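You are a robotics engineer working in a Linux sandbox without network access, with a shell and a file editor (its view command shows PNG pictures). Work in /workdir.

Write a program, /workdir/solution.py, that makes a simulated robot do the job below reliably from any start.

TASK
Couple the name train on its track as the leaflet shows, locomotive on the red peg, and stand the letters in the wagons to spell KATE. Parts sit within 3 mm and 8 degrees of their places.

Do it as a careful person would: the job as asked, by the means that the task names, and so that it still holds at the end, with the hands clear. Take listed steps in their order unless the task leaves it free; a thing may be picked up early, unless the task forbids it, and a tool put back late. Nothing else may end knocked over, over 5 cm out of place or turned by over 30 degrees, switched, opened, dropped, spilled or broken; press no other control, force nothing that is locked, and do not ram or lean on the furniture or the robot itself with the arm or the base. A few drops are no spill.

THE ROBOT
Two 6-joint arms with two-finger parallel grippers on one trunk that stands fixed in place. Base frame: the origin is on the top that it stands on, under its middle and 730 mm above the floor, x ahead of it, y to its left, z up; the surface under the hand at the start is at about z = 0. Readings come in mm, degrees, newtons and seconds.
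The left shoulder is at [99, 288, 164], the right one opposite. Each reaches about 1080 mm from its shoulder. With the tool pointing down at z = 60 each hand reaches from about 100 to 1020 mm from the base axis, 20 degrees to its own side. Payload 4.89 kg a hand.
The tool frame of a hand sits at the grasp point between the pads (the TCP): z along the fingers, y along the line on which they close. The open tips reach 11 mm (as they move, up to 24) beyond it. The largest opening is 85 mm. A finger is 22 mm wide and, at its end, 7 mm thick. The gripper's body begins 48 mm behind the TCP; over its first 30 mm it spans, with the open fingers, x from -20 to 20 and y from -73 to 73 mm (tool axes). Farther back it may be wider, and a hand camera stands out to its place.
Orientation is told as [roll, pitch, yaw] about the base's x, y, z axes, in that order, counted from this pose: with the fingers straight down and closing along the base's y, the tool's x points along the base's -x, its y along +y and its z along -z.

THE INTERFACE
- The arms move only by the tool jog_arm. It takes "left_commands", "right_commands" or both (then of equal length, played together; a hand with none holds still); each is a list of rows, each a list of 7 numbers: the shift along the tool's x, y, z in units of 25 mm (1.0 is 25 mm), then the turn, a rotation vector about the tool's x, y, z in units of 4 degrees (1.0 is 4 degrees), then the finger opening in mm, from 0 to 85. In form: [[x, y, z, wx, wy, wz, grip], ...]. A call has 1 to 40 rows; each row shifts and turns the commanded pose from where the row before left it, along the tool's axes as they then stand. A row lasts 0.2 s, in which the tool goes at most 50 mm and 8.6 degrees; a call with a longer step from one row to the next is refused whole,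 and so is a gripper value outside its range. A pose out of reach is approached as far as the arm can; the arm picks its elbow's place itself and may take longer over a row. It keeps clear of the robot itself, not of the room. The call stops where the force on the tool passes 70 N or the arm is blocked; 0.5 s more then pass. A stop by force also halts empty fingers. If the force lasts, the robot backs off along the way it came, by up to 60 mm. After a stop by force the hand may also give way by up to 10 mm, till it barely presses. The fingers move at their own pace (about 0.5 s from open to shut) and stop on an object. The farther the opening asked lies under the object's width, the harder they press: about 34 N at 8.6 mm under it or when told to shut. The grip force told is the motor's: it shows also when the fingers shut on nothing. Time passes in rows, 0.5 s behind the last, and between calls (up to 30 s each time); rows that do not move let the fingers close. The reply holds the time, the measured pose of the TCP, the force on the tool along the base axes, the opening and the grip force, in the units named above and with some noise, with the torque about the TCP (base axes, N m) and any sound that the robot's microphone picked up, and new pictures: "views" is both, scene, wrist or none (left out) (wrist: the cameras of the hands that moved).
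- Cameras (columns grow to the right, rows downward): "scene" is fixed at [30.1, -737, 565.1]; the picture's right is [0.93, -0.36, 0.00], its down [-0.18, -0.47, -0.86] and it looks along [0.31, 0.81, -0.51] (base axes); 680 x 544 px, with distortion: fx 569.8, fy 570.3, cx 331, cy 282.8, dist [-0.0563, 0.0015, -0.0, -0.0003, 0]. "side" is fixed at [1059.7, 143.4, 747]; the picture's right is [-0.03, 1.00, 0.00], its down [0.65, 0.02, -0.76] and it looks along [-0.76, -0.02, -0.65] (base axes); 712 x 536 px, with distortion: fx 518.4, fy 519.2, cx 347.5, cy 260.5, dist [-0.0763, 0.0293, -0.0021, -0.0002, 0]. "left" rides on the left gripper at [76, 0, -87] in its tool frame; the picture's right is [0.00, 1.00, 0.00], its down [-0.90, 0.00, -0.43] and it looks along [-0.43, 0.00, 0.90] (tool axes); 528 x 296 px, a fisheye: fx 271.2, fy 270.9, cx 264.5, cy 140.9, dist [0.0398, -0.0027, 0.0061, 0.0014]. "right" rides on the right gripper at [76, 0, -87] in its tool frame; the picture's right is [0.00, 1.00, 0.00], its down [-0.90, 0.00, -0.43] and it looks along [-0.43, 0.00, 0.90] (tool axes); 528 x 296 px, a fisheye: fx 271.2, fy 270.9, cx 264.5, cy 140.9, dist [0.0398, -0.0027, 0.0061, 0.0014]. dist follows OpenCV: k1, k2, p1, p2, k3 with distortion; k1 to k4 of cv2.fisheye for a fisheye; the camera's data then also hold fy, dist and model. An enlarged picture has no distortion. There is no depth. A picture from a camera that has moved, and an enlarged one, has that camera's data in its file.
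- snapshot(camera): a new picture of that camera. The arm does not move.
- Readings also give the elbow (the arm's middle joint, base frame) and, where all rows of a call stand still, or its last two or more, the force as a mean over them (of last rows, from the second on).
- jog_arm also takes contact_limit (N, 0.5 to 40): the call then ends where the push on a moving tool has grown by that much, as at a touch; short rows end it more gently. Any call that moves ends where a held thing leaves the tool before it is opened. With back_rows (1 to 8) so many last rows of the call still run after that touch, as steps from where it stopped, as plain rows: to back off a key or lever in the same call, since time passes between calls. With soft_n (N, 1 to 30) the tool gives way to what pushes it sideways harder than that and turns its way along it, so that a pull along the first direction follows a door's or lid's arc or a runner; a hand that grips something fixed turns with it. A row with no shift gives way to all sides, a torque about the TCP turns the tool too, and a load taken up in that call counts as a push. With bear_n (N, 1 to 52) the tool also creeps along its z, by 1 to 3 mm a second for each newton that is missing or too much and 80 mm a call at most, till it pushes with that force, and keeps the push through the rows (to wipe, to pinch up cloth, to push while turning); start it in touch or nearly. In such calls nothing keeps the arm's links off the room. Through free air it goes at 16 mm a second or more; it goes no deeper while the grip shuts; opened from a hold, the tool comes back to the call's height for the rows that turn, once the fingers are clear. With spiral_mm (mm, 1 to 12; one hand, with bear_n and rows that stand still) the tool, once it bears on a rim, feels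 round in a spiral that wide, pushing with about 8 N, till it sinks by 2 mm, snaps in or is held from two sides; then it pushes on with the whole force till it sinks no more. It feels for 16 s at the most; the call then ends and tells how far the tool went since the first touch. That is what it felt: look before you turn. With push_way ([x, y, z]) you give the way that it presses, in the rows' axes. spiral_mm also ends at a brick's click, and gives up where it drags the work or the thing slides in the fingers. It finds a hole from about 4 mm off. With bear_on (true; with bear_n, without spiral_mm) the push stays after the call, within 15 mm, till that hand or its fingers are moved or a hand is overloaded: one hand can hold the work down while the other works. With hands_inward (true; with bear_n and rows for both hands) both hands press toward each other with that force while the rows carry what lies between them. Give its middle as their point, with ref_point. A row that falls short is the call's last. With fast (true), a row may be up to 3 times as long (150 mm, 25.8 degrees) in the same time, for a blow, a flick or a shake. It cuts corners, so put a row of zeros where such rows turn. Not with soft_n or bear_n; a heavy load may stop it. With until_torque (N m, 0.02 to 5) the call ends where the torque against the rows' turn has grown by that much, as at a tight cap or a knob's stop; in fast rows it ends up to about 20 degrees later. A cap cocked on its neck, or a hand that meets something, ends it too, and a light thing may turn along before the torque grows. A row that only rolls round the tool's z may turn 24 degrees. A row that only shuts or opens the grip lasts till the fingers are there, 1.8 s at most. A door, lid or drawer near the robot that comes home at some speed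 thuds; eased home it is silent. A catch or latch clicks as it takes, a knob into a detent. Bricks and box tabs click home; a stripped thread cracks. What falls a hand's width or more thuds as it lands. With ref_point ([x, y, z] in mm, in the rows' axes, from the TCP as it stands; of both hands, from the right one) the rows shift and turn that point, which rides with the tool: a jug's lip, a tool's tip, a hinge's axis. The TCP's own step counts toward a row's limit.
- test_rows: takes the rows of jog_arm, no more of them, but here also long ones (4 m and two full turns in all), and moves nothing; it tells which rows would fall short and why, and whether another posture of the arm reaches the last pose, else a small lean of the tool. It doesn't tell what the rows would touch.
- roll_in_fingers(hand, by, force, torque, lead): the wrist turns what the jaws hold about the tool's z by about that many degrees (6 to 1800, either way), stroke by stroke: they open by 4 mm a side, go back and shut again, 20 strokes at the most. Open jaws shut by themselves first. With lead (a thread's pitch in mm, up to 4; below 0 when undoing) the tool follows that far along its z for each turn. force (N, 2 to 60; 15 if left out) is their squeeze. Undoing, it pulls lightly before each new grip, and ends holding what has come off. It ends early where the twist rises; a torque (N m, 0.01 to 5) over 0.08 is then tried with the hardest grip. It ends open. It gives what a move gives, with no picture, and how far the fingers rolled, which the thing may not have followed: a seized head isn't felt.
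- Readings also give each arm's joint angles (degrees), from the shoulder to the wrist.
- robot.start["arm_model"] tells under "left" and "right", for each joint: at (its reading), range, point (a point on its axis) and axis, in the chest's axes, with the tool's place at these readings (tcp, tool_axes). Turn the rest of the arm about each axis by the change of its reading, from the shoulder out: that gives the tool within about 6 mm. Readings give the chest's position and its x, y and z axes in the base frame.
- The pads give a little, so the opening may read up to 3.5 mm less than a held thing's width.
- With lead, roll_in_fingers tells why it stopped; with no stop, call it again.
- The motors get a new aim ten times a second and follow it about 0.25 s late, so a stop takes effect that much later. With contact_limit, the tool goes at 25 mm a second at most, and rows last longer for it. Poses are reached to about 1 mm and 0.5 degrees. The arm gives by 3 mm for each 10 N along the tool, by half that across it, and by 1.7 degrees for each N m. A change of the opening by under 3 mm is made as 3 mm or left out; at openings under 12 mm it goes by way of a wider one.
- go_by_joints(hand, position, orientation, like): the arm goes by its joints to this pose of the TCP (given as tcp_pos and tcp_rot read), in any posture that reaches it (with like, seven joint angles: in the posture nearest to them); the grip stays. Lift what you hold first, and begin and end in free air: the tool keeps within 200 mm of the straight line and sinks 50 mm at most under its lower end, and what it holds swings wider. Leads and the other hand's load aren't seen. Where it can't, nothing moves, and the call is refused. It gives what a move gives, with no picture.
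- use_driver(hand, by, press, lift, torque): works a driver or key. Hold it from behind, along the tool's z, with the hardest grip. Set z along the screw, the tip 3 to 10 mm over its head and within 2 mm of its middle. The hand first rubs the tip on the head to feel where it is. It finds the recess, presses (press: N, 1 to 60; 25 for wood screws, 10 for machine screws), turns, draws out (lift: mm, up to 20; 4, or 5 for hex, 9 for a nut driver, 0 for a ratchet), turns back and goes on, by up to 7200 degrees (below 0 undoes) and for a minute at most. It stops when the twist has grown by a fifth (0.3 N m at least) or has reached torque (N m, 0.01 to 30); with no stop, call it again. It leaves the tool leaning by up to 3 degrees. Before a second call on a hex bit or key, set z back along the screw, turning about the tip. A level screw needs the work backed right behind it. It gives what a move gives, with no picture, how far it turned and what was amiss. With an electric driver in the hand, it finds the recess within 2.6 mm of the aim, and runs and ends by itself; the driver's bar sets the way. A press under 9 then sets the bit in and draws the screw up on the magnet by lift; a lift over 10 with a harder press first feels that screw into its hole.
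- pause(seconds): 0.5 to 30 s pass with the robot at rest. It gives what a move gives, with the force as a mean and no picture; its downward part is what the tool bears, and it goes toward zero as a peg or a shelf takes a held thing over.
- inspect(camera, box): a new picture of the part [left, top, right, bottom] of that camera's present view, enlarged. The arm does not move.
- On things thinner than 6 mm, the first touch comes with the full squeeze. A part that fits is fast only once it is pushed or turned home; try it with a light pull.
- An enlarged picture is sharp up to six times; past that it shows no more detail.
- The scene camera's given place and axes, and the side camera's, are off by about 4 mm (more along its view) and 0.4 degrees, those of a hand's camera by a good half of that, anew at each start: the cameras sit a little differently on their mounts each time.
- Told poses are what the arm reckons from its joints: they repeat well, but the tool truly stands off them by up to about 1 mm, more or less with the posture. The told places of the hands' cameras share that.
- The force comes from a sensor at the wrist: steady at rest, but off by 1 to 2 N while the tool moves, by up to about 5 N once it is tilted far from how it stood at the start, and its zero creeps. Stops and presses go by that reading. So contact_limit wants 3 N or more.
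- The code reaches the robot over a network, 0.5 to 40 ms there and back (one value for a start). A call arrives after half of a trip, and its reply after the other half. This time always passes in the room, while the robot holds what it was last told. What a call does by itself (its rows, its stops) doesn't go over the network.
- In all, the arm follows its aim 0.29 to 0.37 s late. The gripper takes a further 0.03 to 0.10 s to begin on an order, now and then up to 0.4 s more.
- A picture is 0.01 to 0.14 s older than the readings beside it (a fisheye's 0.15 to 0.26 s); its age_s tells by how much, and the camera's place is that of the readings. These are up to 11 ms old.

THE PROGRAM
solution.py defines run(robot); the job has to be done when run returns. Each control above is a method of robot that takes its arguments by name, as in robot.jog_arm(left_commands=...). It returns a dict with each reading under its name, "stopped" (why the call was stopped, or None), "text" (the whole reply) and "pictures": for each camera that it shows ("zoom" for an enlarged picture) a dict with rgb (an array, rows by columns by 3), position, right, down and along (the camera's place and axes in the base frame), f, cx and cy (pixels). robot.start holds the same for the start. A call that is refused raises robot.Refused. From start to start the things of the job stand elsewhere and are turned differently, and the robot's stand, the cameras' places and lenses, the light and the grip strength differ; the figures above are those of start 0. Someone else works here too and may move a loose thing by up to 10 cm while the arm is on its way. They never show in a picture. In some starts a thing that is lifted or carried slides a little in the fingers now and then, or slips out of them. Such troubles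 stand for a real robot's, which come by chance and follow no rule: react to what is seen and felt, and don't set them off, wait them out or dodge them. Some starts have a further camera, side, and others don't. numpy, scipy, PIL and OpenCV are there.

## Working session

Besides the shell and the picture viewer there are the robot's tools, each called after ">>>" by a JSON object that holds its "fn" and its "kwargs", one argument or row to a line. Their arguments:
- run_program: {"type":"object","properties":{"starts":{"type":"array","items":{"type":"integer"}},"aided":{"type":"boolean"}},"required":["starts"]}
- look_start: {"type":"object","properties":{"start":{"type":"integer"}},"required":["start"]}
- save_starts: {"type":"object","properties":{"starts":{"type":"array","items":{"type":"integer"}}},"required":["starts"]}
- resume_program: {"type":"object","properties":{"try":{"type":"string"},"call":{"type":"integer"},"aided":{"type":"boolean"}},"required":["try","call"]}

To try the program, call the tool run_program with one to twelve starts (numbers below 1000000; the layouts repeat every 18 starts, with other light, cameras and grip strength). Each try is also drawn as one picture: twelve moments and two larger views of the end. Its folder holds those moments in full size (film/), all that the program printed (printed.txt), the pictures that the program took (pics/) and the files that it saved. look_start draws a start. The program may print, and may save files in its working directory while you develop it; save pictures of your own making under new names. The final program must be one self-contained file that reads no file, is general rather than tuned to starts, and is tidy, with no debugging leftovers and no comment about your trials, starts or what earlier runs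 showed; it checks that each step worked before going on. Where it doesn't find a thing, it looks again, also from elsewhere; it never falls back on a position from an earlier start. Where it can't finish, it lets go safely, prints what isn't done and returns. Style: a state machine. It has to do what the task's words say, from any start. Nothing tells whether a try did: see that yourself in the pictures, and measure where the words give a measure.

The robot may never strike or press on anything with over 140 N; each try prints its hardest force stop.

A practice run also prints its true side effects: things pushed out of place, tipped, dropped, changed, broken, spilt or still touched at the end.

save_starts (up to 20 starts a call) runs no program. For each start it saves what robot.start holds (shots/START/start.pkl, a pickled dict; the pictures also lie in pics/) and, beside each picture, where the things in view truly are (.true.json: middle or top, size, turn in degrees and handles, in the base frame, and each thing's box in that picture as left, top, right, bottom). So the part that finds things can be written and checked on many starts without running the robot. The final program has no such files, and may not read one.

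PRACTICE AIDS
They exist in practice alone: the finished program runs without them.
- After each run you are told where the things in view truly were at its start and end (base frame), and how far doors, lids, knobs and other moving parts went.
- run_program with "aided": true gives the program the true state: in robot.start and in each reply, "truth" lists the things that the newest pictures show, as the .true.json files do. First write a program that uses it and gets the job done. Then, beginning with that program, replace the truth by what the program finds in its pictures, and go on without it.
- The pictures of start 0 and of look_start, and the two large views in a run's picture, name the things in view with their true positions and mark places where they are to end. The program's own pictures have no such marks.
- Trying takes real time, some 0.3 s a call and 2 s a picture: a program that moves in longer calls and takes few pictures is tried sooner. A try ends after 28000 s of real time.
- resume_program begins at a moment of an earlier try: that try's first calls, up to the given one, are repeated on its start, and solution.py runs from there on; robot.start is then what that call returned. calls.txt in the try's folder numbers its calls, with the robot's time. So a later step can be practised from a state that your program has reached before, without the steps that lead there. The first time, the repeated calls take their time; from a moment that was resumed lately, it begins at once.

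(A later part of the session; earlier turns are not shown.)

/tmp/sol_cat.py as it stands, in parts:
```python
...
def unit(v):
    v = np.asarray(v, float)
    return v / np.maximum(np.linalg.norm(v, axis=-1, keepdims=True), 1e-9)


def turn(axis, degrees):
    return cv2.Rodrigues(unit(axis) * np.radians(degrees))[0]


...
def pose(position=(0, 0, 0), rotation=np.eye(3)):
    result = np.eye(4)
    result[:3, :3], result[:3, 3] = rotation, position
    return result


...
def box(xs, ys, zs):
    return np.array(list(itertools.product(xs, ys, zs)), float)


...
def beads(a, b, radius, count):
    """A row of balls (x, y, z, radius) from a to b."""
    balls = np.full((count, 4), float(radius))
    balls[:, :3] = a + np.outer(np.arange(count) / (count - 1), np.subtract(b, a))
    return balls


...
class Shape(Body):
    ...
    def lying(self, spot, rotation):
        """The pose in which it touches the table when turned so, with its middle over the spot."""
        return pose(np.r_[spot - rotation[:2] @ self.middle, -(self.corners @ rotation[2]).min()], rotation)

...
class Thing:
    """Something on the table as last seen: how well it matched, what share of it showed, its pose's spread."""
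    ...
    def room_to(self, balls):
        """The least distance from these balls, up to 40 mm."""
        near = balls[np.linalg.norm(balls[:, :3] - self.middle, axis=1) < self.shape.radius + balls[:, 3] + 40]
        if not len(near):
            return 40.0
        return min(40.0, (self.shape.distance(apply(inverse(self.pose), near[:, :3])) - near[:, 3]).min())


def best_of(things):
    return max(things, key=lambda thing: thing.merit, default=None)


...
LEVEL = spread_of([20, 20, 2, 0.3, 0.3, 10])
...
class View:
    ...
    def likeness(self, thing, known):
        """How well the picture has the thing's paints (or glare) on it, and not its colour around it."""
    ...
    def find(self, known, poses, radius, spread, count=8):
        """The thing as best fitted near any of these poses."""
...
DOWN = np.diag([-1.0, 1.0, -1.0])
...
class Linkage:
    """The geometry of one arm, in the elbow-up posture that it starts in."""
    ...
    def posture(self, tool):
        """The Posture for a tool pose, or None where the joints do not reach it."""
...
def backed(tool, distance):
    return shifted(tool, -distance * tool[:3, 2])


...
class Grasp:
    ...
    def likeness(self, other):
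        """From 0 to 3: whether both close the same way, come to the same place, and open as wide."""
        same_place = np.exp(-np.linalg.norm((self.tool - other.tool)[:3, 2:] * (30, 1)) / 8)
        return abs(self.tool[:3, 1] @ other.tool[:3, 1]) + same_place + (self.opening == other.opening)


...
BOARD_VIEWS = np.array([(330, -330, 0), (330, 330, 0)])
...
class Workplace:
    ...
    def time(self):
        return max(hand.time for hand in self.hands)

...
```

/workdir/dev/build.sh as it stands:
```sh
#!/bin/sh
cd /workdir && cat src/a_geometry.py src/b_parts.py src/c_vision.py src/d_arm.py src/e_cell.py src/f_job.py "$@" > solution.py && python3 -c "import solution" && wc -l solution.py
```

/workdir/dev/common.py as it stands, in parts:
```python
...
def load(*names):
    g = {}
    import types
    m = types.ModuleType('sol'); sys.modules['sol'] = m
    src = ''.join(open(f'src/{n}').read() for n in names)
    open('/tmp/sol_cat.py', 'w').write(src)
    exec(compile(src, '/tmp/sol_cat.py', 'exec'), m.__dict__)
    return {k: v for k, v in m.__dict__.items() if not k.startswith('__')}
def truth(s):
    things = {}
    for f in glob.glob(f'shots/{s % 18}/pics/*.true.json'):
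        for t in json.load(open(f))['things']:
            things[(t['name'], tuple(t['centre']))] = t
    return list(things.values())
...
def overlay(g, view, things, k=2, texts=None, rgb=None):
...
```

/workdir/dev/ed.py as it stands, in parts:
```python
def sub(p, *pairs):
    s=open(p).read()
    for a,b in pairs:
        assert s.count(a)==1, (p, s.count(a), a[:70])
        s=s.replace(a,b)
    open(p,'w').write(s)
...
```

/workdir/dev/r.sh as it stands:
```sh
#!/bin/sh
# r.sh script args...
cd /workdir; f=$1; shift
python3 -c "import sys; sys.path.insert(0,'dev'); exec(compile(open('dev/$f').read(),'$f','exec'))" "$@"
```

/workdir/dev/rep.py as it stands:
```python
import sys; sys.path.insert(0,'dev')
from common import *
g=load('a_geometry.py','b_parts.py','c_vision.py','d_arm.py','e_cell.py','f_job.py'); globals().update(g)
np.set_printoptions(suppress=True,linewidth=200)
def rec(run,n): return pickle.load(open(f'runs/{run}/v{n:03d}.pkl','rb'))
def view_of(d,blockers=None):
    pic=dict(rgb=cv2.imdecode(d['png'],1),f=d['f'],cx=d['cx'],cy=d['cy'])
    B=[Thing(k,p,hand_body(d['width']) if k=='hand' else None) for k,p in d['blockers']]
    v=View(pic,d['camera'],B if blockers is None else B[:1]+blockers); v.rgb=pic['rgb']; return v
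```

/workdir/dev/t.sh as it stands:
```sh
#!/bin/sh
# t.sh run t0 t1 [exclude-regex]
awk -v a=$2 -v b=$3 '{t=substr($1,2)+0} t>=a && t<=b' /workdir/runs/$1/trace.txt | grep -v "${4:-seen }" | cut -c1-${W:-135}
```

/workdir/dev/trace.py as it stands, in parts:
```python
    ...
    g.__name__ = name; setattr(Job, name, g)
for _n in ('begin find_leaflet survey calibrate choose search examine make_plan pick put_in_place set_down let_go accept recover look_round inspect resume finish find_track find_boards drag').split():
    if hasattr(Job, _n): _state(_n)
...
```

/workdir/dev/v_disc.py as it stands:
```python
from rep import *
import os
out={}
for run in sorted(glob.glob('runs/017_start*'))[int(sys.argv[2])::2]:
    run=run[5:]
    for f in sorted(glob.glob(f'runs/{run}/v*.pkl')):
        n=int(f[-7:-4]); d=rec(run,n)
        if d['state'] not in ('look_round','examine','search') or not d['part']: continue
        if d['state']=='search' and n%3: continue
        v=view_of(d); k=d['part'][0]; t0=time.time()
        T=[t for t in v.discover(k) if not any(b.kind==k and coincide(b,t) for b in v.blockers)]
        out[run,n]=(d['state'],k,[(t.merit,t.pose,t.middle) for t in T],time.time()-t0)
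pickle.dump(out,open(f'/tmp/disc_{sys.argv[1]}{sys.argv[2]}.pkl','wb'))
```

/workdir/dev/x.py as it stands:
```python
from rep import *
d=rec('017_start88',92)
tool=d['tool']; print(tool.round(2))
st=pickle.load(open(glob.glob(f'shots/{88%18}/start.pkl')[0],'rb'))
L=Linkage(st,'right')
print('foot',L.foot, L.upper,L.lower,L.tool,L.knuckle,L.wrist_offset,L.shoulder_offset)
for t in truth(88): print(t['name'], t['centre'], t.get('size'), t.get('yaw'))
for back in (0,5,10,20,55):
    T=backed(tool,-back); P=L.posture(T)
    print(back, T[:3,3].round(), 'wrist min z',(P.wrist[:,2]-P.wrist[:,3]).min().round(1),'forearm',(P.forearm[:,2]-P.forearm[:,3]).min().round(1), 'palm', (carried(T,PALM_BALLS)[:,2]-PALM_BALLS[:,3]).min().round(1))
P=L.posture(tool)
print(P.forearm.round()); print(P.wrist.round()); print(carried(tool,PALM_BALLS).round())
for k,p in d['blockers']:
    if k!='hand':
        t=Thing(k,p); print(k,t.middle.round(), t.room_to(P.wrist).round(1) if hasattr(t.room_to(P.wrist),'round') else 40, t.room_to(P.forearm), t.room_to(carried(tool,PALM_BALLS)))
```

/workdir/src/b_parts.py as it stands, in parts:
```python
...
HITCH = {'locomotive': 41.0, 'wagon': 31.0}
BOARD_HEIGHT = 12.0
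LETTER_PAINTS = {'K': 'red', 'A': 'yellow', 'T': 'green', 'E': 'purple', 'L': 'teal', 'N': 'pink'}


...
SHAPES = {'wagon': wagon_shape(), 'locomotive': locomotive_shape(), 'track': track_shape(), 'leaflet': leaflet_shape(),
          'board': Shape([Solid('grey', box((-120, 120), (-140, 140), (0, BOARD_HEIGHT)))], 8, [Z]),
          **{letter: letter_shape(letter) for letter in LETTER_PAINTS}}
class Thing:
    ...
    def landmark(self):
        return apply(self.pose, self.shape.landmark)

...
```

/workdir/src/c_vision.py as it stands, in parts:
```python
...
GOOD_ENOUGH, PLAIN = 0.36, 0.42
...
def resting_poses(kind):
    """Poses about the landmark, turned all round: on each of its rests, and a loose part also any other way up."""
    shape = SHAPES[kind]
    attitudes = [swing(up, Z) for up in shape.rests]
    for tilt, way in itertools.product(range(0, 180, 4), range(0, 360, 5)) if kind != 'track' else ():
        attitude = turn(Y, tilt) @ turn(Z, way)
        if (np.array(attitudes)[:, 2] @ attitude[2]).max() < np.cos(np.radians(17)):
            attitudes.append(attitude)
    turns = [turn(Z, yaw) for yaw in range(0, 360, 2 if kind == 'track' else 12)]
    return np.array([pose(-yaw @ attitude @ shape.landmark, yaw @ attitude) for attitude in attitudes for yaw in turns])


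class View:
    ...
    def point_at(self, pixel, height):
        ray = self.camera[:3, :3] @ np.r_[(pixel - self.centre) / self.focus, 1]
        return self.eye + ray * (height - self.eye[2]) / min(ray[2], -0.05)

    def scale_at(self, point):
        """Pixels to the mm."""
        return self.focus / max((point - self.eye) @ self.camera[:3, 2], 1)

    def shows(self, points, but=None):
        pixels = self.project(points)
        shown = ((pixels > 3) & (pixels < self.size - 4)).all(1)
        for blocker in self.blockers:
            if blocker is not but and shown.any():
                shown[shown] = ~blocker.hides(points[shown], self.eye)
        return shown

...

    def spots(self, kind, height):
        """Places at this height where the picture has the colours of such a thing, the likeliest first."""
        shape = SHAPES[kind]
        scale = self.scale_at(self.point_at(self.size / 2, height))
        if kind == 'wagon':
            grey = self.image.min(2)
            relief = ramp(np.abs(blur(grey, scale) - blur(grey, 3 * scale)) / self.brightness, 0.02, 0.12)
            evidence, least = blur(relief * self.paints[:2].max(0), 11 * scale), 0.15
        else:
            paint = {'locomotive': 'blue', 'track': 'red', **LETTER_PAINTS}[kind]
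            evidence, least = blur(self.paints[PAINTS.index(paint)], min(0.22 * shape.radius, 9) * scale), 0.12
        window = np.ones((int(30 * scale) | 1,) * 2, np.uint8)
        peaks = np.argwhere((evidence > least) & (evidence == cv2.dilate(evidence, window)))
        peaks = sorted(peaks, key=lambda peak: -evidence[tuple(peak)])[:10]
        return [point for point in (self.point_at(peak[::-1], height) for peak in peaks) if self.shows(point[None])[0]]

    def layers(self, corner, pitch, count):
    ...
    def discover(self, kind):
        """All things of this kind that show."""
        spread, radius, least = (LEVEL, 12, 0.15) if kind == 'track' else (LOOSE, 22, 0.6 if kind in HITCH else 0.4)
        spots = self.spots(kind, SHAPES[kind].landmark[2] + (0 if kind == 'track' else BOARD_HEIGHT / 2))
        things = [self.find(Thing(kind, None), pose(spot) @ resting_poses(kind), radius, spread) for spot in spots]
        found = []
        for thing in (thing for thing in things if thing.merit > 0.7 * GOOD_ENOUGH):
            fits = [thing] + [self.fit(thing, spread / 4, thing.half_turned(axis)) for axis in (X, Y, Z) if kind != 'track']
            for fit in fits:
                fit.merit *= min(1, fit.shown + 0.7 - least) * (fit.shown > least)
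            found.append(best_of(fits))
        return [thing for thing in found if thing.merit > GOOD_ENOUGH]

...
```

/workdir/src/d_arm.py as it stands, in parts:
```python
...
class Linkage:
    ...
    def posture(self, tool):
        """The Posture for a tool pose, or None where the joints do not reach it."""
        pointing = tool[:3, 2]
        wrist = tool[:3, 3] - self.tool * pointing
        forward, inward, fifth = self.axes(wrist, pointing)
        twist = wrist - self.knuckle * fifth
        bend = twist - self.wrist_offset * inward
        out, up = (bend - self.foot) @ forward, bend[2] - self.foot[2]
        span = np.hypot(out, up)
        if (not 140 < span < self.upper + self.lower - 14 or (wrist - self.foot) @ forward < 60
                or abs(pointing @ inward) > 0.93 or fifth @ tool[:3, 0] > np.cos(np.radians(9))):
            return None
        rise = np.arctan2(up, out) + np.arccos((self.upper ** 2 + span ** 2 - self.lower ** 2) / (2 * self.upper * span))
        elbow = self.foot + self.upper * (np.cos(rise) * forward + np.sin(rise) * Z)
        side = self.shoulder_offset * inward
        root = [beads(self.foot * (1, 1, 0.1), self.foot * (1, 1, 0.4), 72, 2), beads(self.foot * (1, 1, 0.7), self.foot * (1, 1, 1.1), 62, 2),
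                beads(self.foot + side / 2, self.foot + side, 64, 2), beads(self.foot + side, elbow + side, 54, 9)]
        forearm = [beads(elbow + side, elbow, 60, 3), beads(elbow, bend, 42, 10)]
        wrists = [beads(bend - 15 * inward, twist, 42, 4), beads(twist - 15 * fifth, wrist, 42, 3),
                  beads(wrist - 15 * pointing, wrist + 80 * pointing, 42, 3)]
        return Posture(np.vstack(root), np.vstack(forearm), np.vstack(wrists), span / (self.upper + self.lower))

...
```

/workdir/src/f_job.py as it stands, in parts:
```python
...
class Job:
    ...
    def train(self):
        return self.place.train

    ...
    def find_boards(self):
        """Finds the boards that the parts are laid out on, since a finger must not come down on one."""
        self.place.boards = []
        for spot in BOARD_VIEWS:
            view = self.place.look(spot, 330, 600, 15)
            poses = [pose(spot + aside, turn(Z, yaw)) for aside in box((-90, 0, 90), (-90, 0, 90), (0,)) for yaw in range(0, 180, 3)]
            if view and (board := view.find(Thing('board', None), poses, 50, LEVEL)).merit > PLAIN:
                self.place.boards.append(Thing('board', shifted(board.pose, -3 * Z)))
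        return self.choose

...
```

```bash
cd /workdir && grep -n "seen L\|find L\|seen N\|find N" runs/017_start88/trace.txt | cut -c1-150; cat >> dev/x.py <<'EOF'
for name,kind,c in (('L','L',(300,-265)),('K','K',(375,-265))):
    t=Thing(kind,pose((*c,4.5),turn(Z,-90)))
    for back in (0,10,15,20,35,55):
        P=L.posture(backed(tool,-back)); print(kind,back,P.forearm[-1].round(),round(float(t.room_to(P.forearm)),1),round(float(t.room_to(P.wrist)),1))
EOF
dev/r.sh x.py | tail -12; W=200 dev/t.sh 017_start88 729 760; ls runs/017_start88/pics | head
```

```text
16:[21]     seen L [ 307.4 -271.7   31.6] yaw 178.0 tilt 74.5 s0.82 sh0.33
70:[64]     seen L [ 300.4 -263.3   33.2] yaw -89.7 tilt 0.3 s0.78 sh1.00
74:[64]     seen N [ 450.6 -363.8   32.3] yaw -90.3 tilt 0.4 s0.52 sh0.98
75:[64]     seen N [ 375.4 -263.5   33. ] yaw 90.0 tilt 0.1 s0.52 sh1.00
85:[75]     find L s0.66 sh1.00 d [-0.22  0.36  0.14  2.89  0.37 -3.36]
99:[75]     seen L [ 299.8 -263.2   32.5] yaw -93.1 tilt 2.6 s0.66 sh1.00
118:[98]     find N s0.46 sh1.00 d [ 1.02  1.5   0.35  0.93  0.06 -0.21]
133:[98]     seen N [ 451.7 -364.8   32.8] yaw -90.5 tilt 1.3 s0.45 sh1.00
134:[98]     seen N [ 376.5 -264.1   30.8] yaw -89.8 tilt 174.2 s0.55 sh0.52
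629:[416]     find L s0.65 sh1.00 d [ 1.37 -0.77 -2.44 -1.33 -0.74  1.31]
633:[416]     find N s0.45 sh1.00 d [-1.16 -3.67 -1.73 -0.96 -0.07  0.31]
646:[416]     seen L [ 300.1 -264.5   28.7] yaw -91.8 tilt 1.1 s0.66 sh1.00
650:[416]     seen N [ 449.2 -364.1   30.2] yaw -90.3 tilt 0.3 s0.46 sh1.00
785:[528]     find L s0.70 sh0.89 d [-1.18  2.18 -0.48  6.82  0.21  1.46]
786:[528]     find N s0.56 sh1.00 d [-1.01 -0.49  0.18  0.1   0.19  0.32]
795:[528]     seen N [ 448.4 -363.1   30.5] yaw -89.9 tilt 0.3 s0.56 sh1.00
1002:[758]     seen N [413.7  88.4  31.4] yaw -9.4 tilt 179.5 s0.97 sh0.35
1058:[809]     find N s0.34 sh1.00 d [ 0.61  0.15  0.26 -0.1  -0.12  0.1 ]
1063:[809]     seen N [ 448.7 -363.7   30.7] yaw -89.9 tilt 0.2 s0.34 sh1.00
1244:[959]     seen L [ 302.4 -265.1   29.7] yaw -94.3 tilt 22.7 s0.57 sh1.00
L 0 [ 308. -246.  124.   42.] 26.4 27.4
L 10 [ 309. -237.  116.   42.] 20.2 20.5
L 15 [ 310. -232.  113.   42.] 17.8 17.2
L 20 [ 311. -228.  109.   42.] 16.0 13.9
L 35 [ 313. -214.   99.   42.] 14.4 7.7
L 55 [ 315. -194.   85.   42.] 20.9 11.2
K 0 [ 308. -246.  124.   42.] 40.0 40.0
K 10 [ 309. -237.  116.   42.] 40.0 38.5
K 15 [ 310. -232.  113.   42.] 40.0 35.2
K 20 [ 311. -228.  109.   42.] 38.5 31.9
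K 35 [ 313. -214.   99.   42.] 30.2 22.9
K 55 [ 315. -194.   85.   42.] 31.9 20.3
[729]   feel right to [228.1 134.8  50.9] off [-0.6  0.4 -0.3] F [-2.3, -0.5, 2.4]
[733]   feel right to [218.8 161.   29.6] off [-0.8  0.3 -0.1] F [-2.3, 0.0, 2.2]
[734]   grip 0 -> 8.1 F [-2.5, -0.2, 2.5]
[736]   feel right to [218.8 161.   43.6] off [-0.5  0.4 -0.2] F [-2.1, -0.4, 1.6]
[736] SET_DOWN step 6 call 394 
[743]   travel right [234. 105.  84.] tilt 36 True
[743]   view 95
[743]     fit A s0.63 sh0.97 d [ 0.22 -0.19  0.42 -0.25  0.25 -0.22]
[743]     fit A s0.15 sh0.97 d [-0.31 -0.26 -0.26 -0.46 -0.   -0.23]
[743]     fit A s0.27 sh0.98 d [-0.23 -0.29 -0.47 -0.44  0.04 -0.21]
[743]     find A s0.65 sh0.78 d [-0.97 -0.54  0.56  0.13  1.19  1.25]
[745]   feel right to [234.4 105.2  63.4] off [-0.3  0.5 -0.9] F [-0.6, 0.4, -3.4]
[749]   STOPPED stopped in row 16 (right hand): the force on the tool changed by as much as was asked; the commanded pose now lies on the row's line, as far along as 
[749]   feel right to [234.4 105.2  43.4] off [-0.5  0.4  3.8] F [-0.6, 0.5, -2.8]
[750]   grip 18 -> 17.9 F [-0.8, 0.4, -3.2]
[753]   feel right to [223.6 132.9  87.8] off [ 0.5 -0.6  0.2] F [-0.9, 0.2, -3.8]
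[753] CHOOSE step 6 call 401 
[753] EXAMINE step 6 call 401 A [239.6  90.4  29.5] yaw 110.2 tilt 19.0 up [ 0.32 -0.    0.95]
[757]   travel right [180. 113. 203.] tilt 20 True
[758]   grip 85 -> 85.0 F [0.0, -1.4, -3.3]
[758]   view 96
[758]     find A s0.32 sh1.00 d [ 4.69  2.01 -3.15  7.14  9.79  3.41]
[758]     fit A s0.04 sh1.00 d [-0.93  0.48 -0.27  0.03  0.59 -0.42]
[758]     fit A s0.04 sh1.00 d [ 0.95 -0.5  -0.24 -0.05 -0.64 -0.4 ]
[758]     fit A s0.78 sh1.00 d [ 0.12  0.15 -0.32 -0.04  0.03 -0.02]
[758]     fit N s0.98 sh0.38 d [ 0.01  0.01  0.    0.   -0.   -0.01]
[758]     fit N s0.98 sh0.37 d [-0.01  0.01  0.    0.03  0.    0.01]
[758]     fit N s0.01 sh0.44 d [ 0.   -0.01  0.   -0.03  0.   -0.01]
[758] MAKE_PLAN step 6 call 405 A [235.6 101.2  25.9] yaw 110.6 tilt 0.2 up [-0. -0.  1.]
000_left.json
000_left.png
000_right.json
000_right.png
000_scene.json
000_scene.png
000_side.json
000_side.png
009_zoom.json
009_zoom.png
```

```bash
cd /workdir && cat > solution.py <<'EOF'
def run(robot):
    s = robot.start
    print(s['text'][:1500])
    r = robot.snapshot(camera='scene')
    try:
        robot.snapshot(camera='side')
    except robot.Refused as e:
        print(e)
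    print(r['text'][:1200])
EOF
```

```text
(no output)
```

>>> {"fn": "resume_program", "kwargs": {
  "try": "017_start88",
  "call": 374
}}

```text
start 88: the program ran to its end; ended at 696 s after 2 calls; force stops 0; side effects: none; picture: runs/018_start88/film.png
truly, at the start (base frame, mm): train track middle [358.0, 31.0, 17.0], turned -88.0 degrees; toy locomotive middle [432.0, 523.0, 29.0], turned 5.0 degrees; toy wagon middle [415.0, 311.0, 27.0], turned -156.0 degrees; toy wagon middle [244.0, -27.0, 15.0], turned 71.0 degrees; toy wagon middle [206.0, 363.0, 15.0], turned -93.0 degrees; toy wagon middle [294.0, 497.0, 20.0], turned -167.0 degrees; purple letter middle [450.0, -265.0, 30.0], turned -90.0 degrees; red letter middle [375.0, -265.0, 30.0], turned -90.0 degrees; green letter middle [375.0, -365.0, 30.0], turned -90.0 degrees; yellow letter middle [300.0, -365.0, 30.0], turned -90.0 degrees; name train leaflet middle [610.0, 10.0, 133.0], turned -90.0 degrees; pink letter middle [450.0, -365.0, 30.0], turned -90.0 degrees; letter board middle [370.0, -315.0, 6.0], turned -90.0 degrees; teal letter middle [300.0, -265.0, 30.0], turned -90.0 degrees
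truly, at the end (base frame, mm): train track middle [358.0, 31.0, 17.0], turned -88.0 degrees; toy locomotive middle [355.0, 156.0, 40.0], turned -88.0 degrees; toy wagon middle [359.0, 23.0, 26.0], turned -88.0 degrees; toy wagon middle [357.0, 84.0, 26.0], turned -88.0 degrees; toy wagon middle [360.0, -39.0, 26.0], turned -88.0 degrees; toy wagon middle [363.0, -101.0, 26.0], turned -89.0 degrees; purple letter middle [450.0, -265.0, 30.0], turned -90.0 degrees; red letter middle [357.0, 83.0, 58.0], turned -89.0 degrees; green letter middle [375.0, -365.0, 30.0], turned -90.0 degrees; yellow letter middle [211.0, 178.0, 11.0], turned 110.0 degrees; wagon board middle [394.0, 368.0, 6.0], turned -82.0 degrees; name train leaflet middle [610.0, 10.0, 133.0], turned -90.0 degrees; teal letter middle [301.0, -266.0, 30.0], turned -90.0 degrees
time_s: 696.0
left_tcp_pos: [124.4, 149.4, 650.0]
left_tcp_rot: [-0.2, -0.1, -50.0]
left_ft_force: [-0.2, -0.4, -0.5]
left_moment: [0.04, -0.04, -0.01]
left_gripper_width: 85.1
left_finger_force: 0.1
left_joint angles: [47.7, -12.6, 0.0, 49.5, 37.0, 89.8, -2.3]
left_elbow: [-7.0, 484.1, 579.0]
right_tcp_pos: [233.5, 123.3, 65.0]
right_tcp_rot: [1.1, 61.8, -69.3]
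right_ft_force: [-2.5, -0.4, 2.1]
right_moment: [-0.27, -0.22, -0.25]
right_gripper_width: 30.0
right_finger_force: 0.0
right_joint angles: [35.9, 33.7, 0.0, 135.4, 197.0, 32.3, 121.4]
right_elbow: [247.1, -275.9, 517.1]
right joints allow a turn about the tool's z of: [50.0, -290.0]
the right forearm leant on something, up to 75 N
chest position: [-0.1, 0.0, 164.0]
chest axes: [[1.0, 0.0, 0.0], [0.0, 1.0, 0.0], [0.0, 0.0, 1.0]]
hardest press of base, trunk or arm so far: 73 N
stops so far: 1
stopped in row 4 (right hand): the arm was blocked (forearm on something outside); the commanded pose is now the measured one
taken
```

```bash
cd /workdir && ls runs/018_start88 runs/018_start88/pics runs/018_start88/film
```

```text
runs/018_start88:
calls.txt
film
film.png
pics
printed.txt
solution.py

runs/018_start88/film:
00_0s.png
01_29s.png
02_54s.png
03_95s.png
04_132s.png
05_174s.png
06_227s.png
07_285s.png
08_362s.png
09_486s.png
10_604s.png
11_696s.png

runs/018_start88/pics:
420_scene.json
420_scene.png
421_side.json
421_side.png
```

View /workdir/runs/018_start88/pics/420_scene.png

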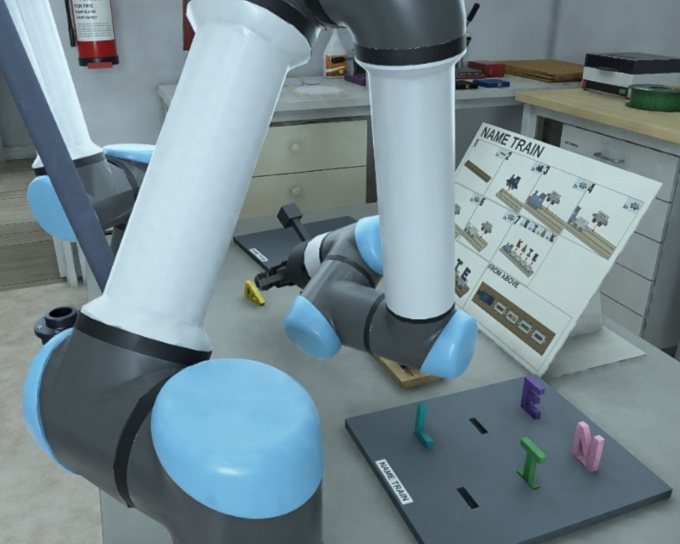

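View /workdir/runs/018_start88/pics/421_side.png

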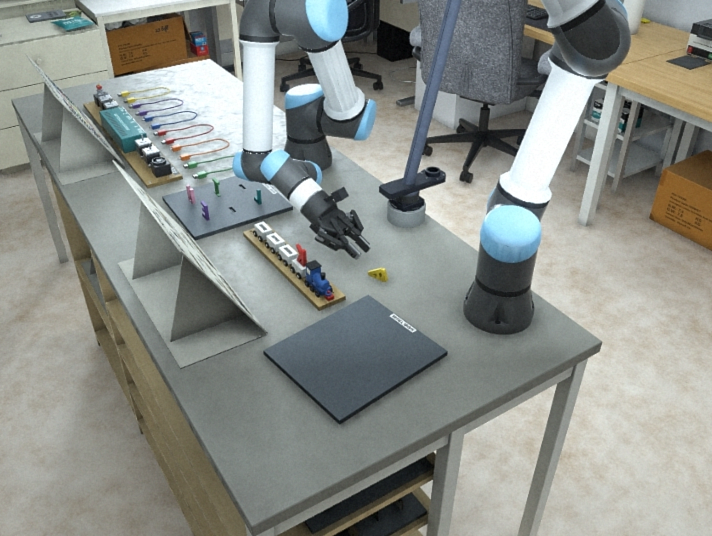

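```bash
cd /workdir && cat > dev/x.py <<'EOF'
from rep import *
st=pickle.load(open(f'shots/{88%18}/start.pkl','rb'))
m=st['arm_model']['right']; print({k:np.round(v,2).tolist() for k,v in m.items()})
L=Linkage(st,'right')
tool=pose((233.5,123.3,65.0),Rotation.from_euler('xyz',[1.1,61.8,-69.3],degrees=True).as_matrix()@DOWN)
P=L.posture(tool); print(P.forearm[[2,-1]].round(), P.wrist.round())
ims=[]
for name in ('420_scene','421_side'):
    c=json.load(open(f'runs/018_start88/pics/{name}.json')); im=cv2.imread(f'runs/018_start88/pics/{name}.png'); k=2
    im=cv2.resize(im,None,fx=k,fy=k,interpolation=cv2.INTER_CUBIC)
    print(c)
    R=np.array([c['right'],c['down'],c['along']]); K=np.array([[c['f'],0,c['cx']],[0,c.get('fy',c['f']),c['cy']],[0,0,1]])
    for b in np.vstack([P.forearm[-3:],P.wrist,[[300,-265,55.5,3]]]):
        loc=R@(b[:3]-c['position']); uv=cv2.projectPoints(loc[None],np.zeros(3),np.zeros(3),K,np.array(c.get('dist',[0]*5),float))[0].ravel()
        cv2.circle(im,tuple((uv*k).astype(int)),int(k*c['f']*b[3]/loc[2]),(0,0,255),1)
    ims.append(im[380:1000,400:1100] if 'scene' in name else cv2.resize(im[200:510,400:750],(700,620)))
cv2.imwrite('dev/a.png',np.hstack(ims))
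EOF
dev/r.sh x.py
```

```text
Traceback (most recent call last):
  File "<string>", line 1, in <module>
    import sys; sys.path.insert(0,'dev'); exec(compile(open('dev/x.py').read(),'x.py','exec'))
                                          ~~~~^^^^^^^^^^^^^^^^^^^^^^^^^^^^^^^^^^^^^^^^^^^^^^^^
  File "x.py", line 3, in <module>
    m=st['arm_model']['right']; print({k:np.round(v,2).tolist() for k,v in m.items()})
                                         ~~~~~~~~^^^^^
numpy._core._exceptions._UFuncOutputCastingError: Cannot cast ufunc 'multiply' output from dtype('float64') to dtype('bool') with casting rule 'same_kind'
```

View /workdir/dev/a.png

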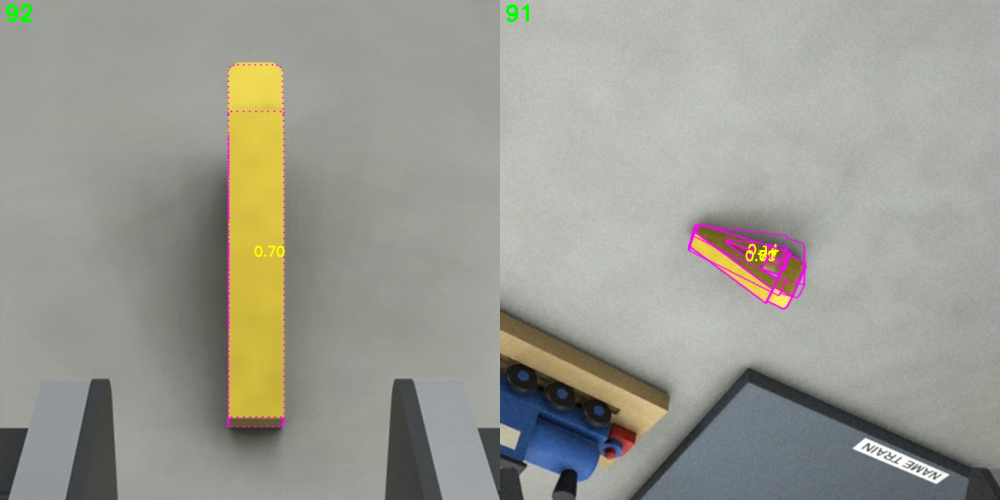

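```bash
cd /workdir && sed -i "s/print({k:np.round(v,2).tolist() for k,v in m.items()})/print(m)/" dev/x.py && dev/r.sh x.py
```

```text
{'at': [2.38, 10.0, 0.0, 85.24, 95.19, 89.99, 2.46], 'range': [[-170.0, 170.0], [-95.0, 112.0], [0.0, 0.0], [2.0, 164.0], [-66.0, 273.0], [-170.0, 170.0], [-175.0, 175.0]], 'point': [[60.0, -420.0, 0.0], [54.3, -282.1, 0.0], [54.3, -282.1, 0.0], [133.4, -409.9, 418.6], [523.5, -393.8, 382.8], [518.2, -266.9, 382.8], [618.0, -262.7, 282.7]], 'axis': [[0.0, 0.0, 1.0], [-0.0415, 0.9991, 0.0], [0.0, 0.0, 0.0], [-0.0415, 0.9991, 0.0], [0.0415, -0.9991, 0.0], [-0.9991, -0.0415, 0.0007], [-0.0007, 0.0001, -1.0]], 'slides': [False, False, False, False, False, False, False], 'tcp': [617.9, -262.7, 140.7], 'tool_axes': [[-1.0, 0.0015, 0.0007], [0.0015, 1.0, 0.0001], [-0.0007, 0.0001, -1.0]]}
[[ 251. -282.  518.   60.]
 [ 311. -238.  133.   42.]] [[ 320. -250.  133.   42.]
 [ 291. -210.  133.   42.]
 [ 262. -170.  133.   42.]
 [ 233. -130.  133.   42.]
 [ 222. -137.  126.   42.]
 [ 263. -108.  153.   42.]
 [ 305.  -78.  179.   42.]
 [ 309.  -90.  186.   42.]
 [ 295.  -51.  164.   42.]
 [ 281.  -11.  142.   42.]]
{'position': [-9.6, -786.1, 490.1], 'right': [0.9401, -0.341, 0.0], 'down': [-0.1437, -0.3961, -0.9069], 'along': [0.3093, 0.8525, -0.4214], 'f': 641.7, 'cx': 331.0, 'cy': 282.8, 'fy': 642.3, 'dist': [-0.0563, 0.0015, -0.0, -0.0003, 0], 'model': 'radial', 'age_s': 0.11}
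{'position': [935.2, 1207.2, 936.5], 'right': [-0.847, 0.5316, 0.0], 'down': [0.3053, 0.4864, -0.8186], 'along': [-0.4352, -0.6933, -0.5743], 'f': 678.4, 'cx': 347.5, 'cy': 260.5, 'fy': 679.3, 'dist': [-0.0763, 0.0293, -0.0021, -0.0002, 0], 'model': 'radial', 'age_s': 0.058}
```

View /workdir/dev/a.png

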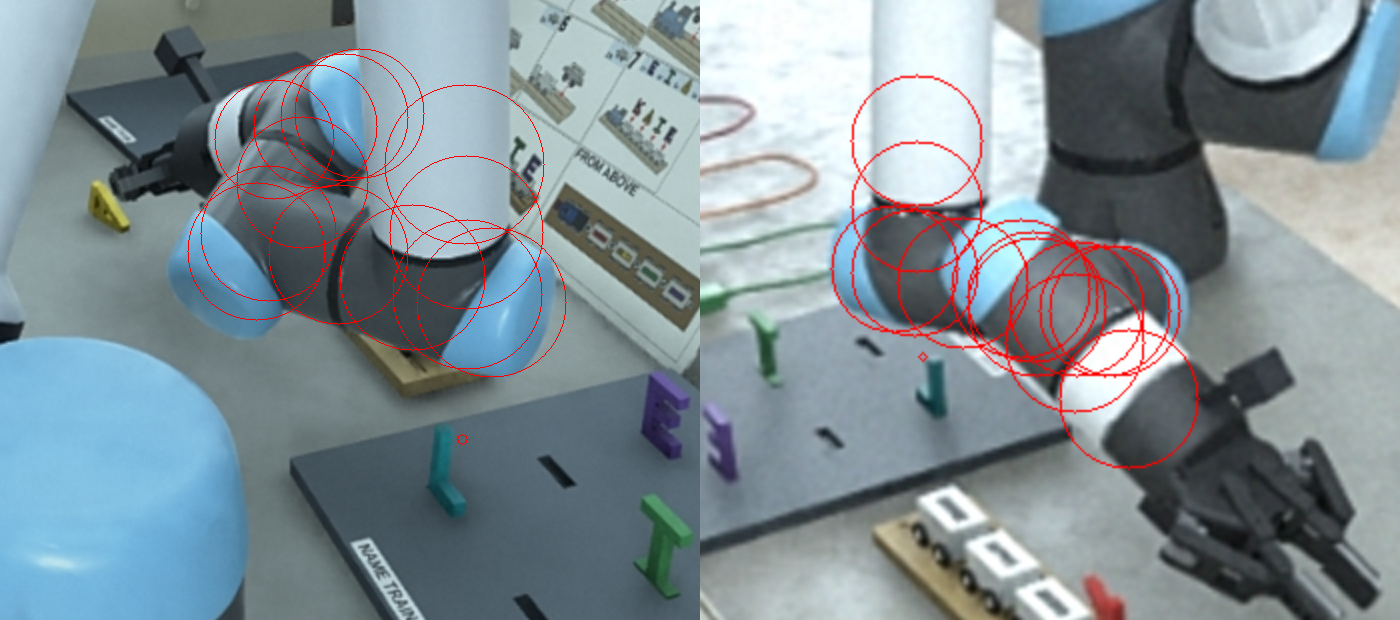

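```bash
cd /workdir && python3 - <<'EOF'
import sys; sys.path.insert(0,'dev')
from ed import *
sub('src/d_arm.py',("""        forearm = [beads(elbow + side, elbow, 60, 3), beads(elbow, bend, 42, 10)]
""","""        stub = bend + 30 * unit(bend - elbow)
        forearm = [beads(elbow + side, elbow, 60, 3), beads(elbow, stub, 42, 11), beads(stub + 30 * inward, bend, 42, 2)]
"""))
EOF
cat > dev/v_board.py <<'EOF'
from rep import *
ims=[]
for run in sorted(glob.glob('runs/017_start*')):
    run=run[5:]
    s=int(run.split('start')[1]); T=[t for t in truth(s) if 'board' in t['name']]
    for n in range(10,30):
        d=rec(run,n)
        if d['state']!='find_boards': continue
        v=view_of(d); spot=BOARD_VIEWS[int(v.eye[1]>0)]; t0=time.time()
        found=[]
        for yaws in (range(-45,45,3),range(45,135,3)):
            poses=[pose(spot+aside,turn(Z,yaw)) for aside in box((-90,0,90),(-90,0,90),(0,)) for yaw in yaws]
            found.append(v.find(Thing('board',None),poses,50,LEVEL))
        b=best_of(found); t=min(T,key=lambda t:abs(t['centre'][1]-spot[1])); yaw=np.degrees(np.arctan2(b.pose[1,0],b.pose[0,0]))
        print(s,n,f'merit {b.merit:.2f}',[round(float(f.merit),2) for f in found],f'shown {b.shown:.2f} err',(b.middle-t['centre']).round(1),round((yaw-t['yaw']+90)%180-90,1),f'{time.time()-t0:.1f}s', t['centre'], t['yaw'])
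        ims.append(cv2.resize(overlay(g,v,[b],1,rgb=v.rgb),(390,390))[:,:,::-1])
EOF
dev/r.sh v_board.py
```

```text
72 20 merit 0.63 [0.49, 0.63] shown 1.00 err [-0.3  1.3 -0.3] -0.0 0.2s [370.0, -315.0, 6.0] -90.0
72 21 merit 0.43 [0.34, 0.43] shown 1.00 err [0.1 1.2 0.2] 0.4 0.3s [380.0, 378.0, 6.0] -85.0
73 20 merit 0.49 [0.35, 0.49] shown 1.00 err [1.  0.2 0.2] 0.8 0.2s [370.0, -415.0, 6.0] -90.0
73 21 merit 0.57 [0.39, 0.57] shown 1.00 err [ 2.2 -2.1  0.2] -0.6 0.2s [372.0, 271.0, 6.0] -95.0
74 20 merit 0.44 [0.41, 0.44] shown 1.00 err [ 3.4  2.5 -0.3] -0.3 0.2s [370.0, -415.0, 6.0] -90.0
74 21 merit 0.57 [0.43, 0.57] shown 1.00 err [ 3.9  1.  -0.3] 0.1 0.2s [354.0, 245.0, 6.0] -87.0
76 20 merit 0.56 [0.43, 0.56] shown 1.00 err [ 3.  -2.1 -0.1] -0.4 0.2s [370.0, -415.0, 6.0] -90.0
76 21 merit 0.62 [0.39, 0.62] shown 1.00 err [ 3.2 -2.4  0.1] 0.2 0.2s [337.0, 272.0, 6.0] -80.0
77 20 merit 0.69 [0.43, 0.69] shown 1.00 err [-0.1  2.3 -0.4] -0.0 0.2s [353.0, -412.0, 6.0] -91.0
77 21 merit 0.63 [0.39, 0.63] shown 1.00 err [-0.9 -0.  -0. ] 0.5 0.2s [394.0, 259.0, 6.0] -90.0
78 20 merit 0.86 [0.5, 0.86] shown 1.00 err [ 0.7 -1.1 -0.4] -0.1 0.2s [370.0, -265.0, 6.0] -90.0
78 21 merit 0.40 [0.32, 0.4] shown 1.00 err [ 26.8 696.7   0.4] 14.9 0.2s [370.0, -265.0, 6.0] -90.0
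79 20 merit 0.70 [0.49, 0.7] shown 1.00 err [ 5.1 -0.2 -0.4] -0.5 0.2s [361.0, -411.0, 6.0] -91.0
79 21 merit 0.58 [0.43, 0.58] shown 1.00 err [ 4.7 -0.5  0.1] -0.4 0.2s [336.0, 279.0, 6.0] -89.0
80 20 merit 0.76 [0.53, 0.76] shown 1.00 err [ 0.6  2.9 -0.1] 0.1 0.2s [370.0, -315.0, 6.0] -90.0
80 21 merit 0.54 [0.41, 0.54] shown 1.00 err [ 2.1  2.1 -0.1] -0.1 0.2s [368.0, 349.0, 6.0] -91.0
83 20 merit 0.53 [0.53, 0.53] shown 0.95 err [-21.9  13.   -0. ] 89.9 0.2s [370.0, -365.0, 6.0] -90.0
83 21 merit 0.51 [0.4, 0.51] shown 1.00 err [-0.2  0.7  0.3] 0.3 0.2s [381.0, 330.0, 6.0] -86.0
85 20 merit 0.77 [0.51, 0.77] shown 1.00 err [-4.   0.   0.5] -0.0 0.2s [370.0, -365.0, 6.0] -90.0
85 21 merit 0.46 [0.34, 0.46] shown 1.00 err [-1.1 -1.   0. ] -0.4 0.2s [399.0, 324.0, 6.0] -83.0
88 20 merit 0.68 [0.49, 0.68] shown 1.00 err [-0.1  1.4 -0.5] 0.0 0.2s [370.0, -315.0, 6.0] -90.0
88 21 merit 0.57 [0.22, 0.57] shown 1.00 err [ 1.6 -0.4 -0.1] -0.0 0.2s [394.0, 368.0, 6.0] -82.0
89 20 merit 0.81 [0.53, 0.81] shown 1.00 err [1.5 0.3 0. ] 0.0 0.2s [370.0, -315.0, 6.0] -90.0
89 21 merit 0.65 [0.39, 0.65] shown 1.00 err [ 4.4  1.1 -0. ] 0.1 0.2s [345.0, 363.0, 6.0] -88.0
```

```bash
cd /workdir && cat > dev/x.py <<'EOF'
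from rep import *
ims=[]
for run,n in (('017_start83',20),('017_start74',20),('017_start78',21)):
    d=rec(run,n); v=view_of(d); spot=BOARD_VIEWS[int(v.eye[1]>0)]
    poses=[pose(spot+aside,turn(Z,yaw)) for aside in box((-90,0,90),(-90,0,90),(0,)) for yaw in range(45,135,3)]
    b=v.find(Thing('board',None),poses,50,LEVEL); print(b.merit, v.likeness(b,b), b.middle)
    ims.append(overlay(g,v,[b],1,rgb=v.rgb)[:,:,::-1])
cv2.imwrite('dev/a.png',np.hstack(ims))
EOF
dev/r.sh x.py
```

```text
0.5255003267583527 1.0 [ 370.59631899 -371.98643832    5.72795244]
0.44053887279819587 1.0 [ 373.37454151 -412.53077808    5.74346174]
0.4014813280642958 1.0 [396.80210038 431.71219262   6.38707064]
```

View /workdir/dev/a.png

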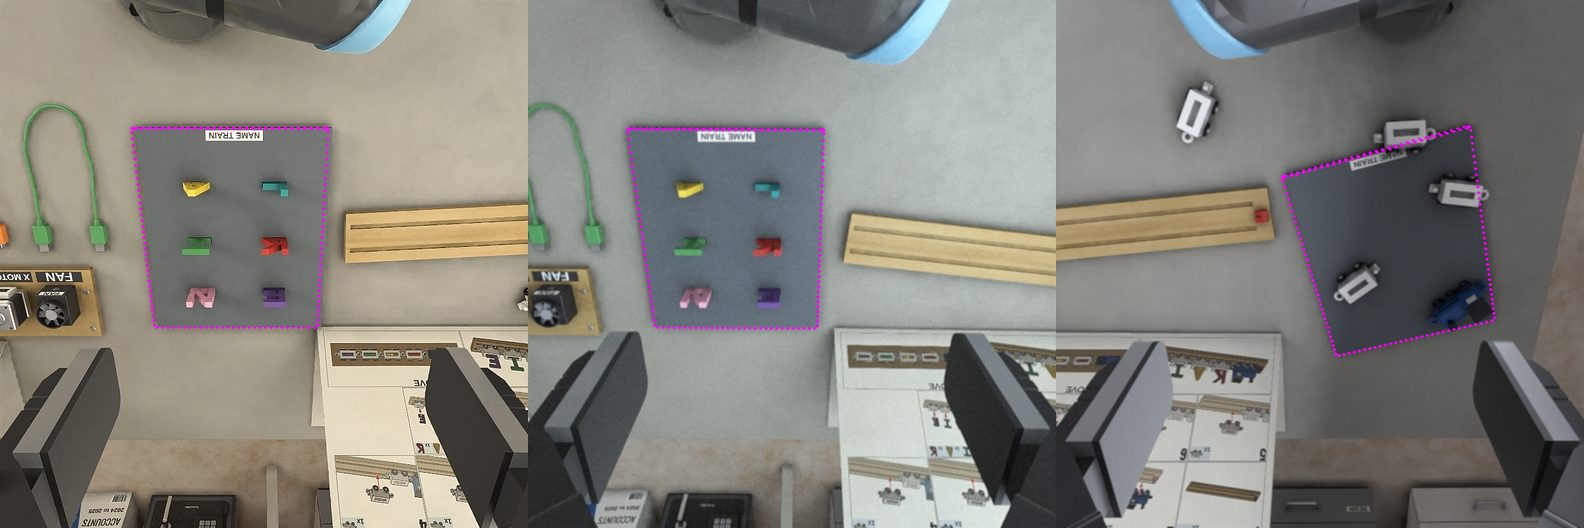

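```bash
cd /workdir && cp -r src /tmp/src_before_019 && python3 - <<'EOF'
import sys; sys.path.insert(0,'dev')
from ed import *
sub('src/f_job.py',("for yaw in range(0, 180, 3)]","for yaw in range(45, 135, 3)]"),("poses, 50, LEVEL)).merit > PLAIN:","poses, 50, LEVEL)).merit > GOOD_ENOUGH:"))
sub('src/c_vision.py',
('''    """Poses about the landmark, turned all round: on each of its rests, and a loose part also any other way up."""''',
 '''    """Poses on the table, turned all round: on each of its rests, and a loose part also any other way up."""'''),
("""    return np.array([pose(-yaw @ attitude @ shape.landmark, yaw @ attitude) for attitude in attitudes for yaw in turns])""",
 """    return np.array([shape.lying((0, 0), yaw @ attitude) for attitude in attitudes for yaw in turns])"""),
('''    def spots(self, kind, height):
        """Places at this height where the picture has the colours of such a thing, the likeliest first."""
        shape = SHAPES[kind]
        scale = self.scale_at(self.point_at(self.size / 2, height))
''','''    def spots(self, kind):
        """Pixels at which the picture has the colours of such a thing, the likeliest first."""
        shape = SHAPES[kind]
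        scale = self.scale_at(self.point_at(self.size / 2, shape.landmark[2]))
'''),
("""        peaks = sorted(peaks, key=lambda peak: -evidence[tuple(peak)])[:10]
        return [point for point in (self.point_at(peak[::-1], height) for peak in peaks) if self.shows(point[None])[0]]
""",'''        return [peak[::-1] for peak in sorted(peaks, key=lambda peak: -evidence[tuple(peak)])[:10]]

    def poses_at(self, kind, pixel):
        """The poses in which such a thing would show at this pixel; a letter may also lie on top of the train."""
        shape, poses = SHAPES[kind], resting_poses(kind).copy()
        floors = [0] if kind == 'track' else [BOARD_HEIGHT / 2] + [TRAIN_HEIGHT] * (kind in LETTER_PAINTS)
        for floor in floors:
            if self.shows(self.point_at(pixel, floor + shape.landmark[2])[None])[0]:
                landmarks = poses[:, :3] @ np.r_[shape.landmark, 1]
                poses[:, :3, 3] += self.point_at(pixel, floor + landmarks[:, 2:]) - landmarks
                return poses
        return []
'''),
("""        spots = self.spots(kind, SHAPES[kind].landmark[2] + (0 if kind == 'track' else BOARD_HEIGHT / 2))
        things = [self.find(Thing(kind, None), pose(spot) @ resting_poses(kind), radius, spread) for spot in spots]
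""","""        starts = (self.poses_at(kind, pixel) for pixel in self.spots(kind))
        things = [self.find(Thing(kind, None), poses, radius, spread) for poses in starts if len(poses)]
"""))
sub('src/b_parts.py',("BOARD_HEIGHT = 12.0\n","BOARD_HEIGHT = 12.0\nTRAIN_HEIGHT = 36.0\n"))
EOF
python3 - <<'EOF'
import pickle
for i in (0,1):
    d=pickle.load(open(f'/tmp/disc_old{i}.pkl','rb')); print(len(d), sum(v[3] for v in d.values()))
EOF
(dev/r.sh v_disc.py new 0 & dev/r.sh v_disc.py new 1; wait)
```

```text
154 206.29231572151184
143 186.4647994041443
```

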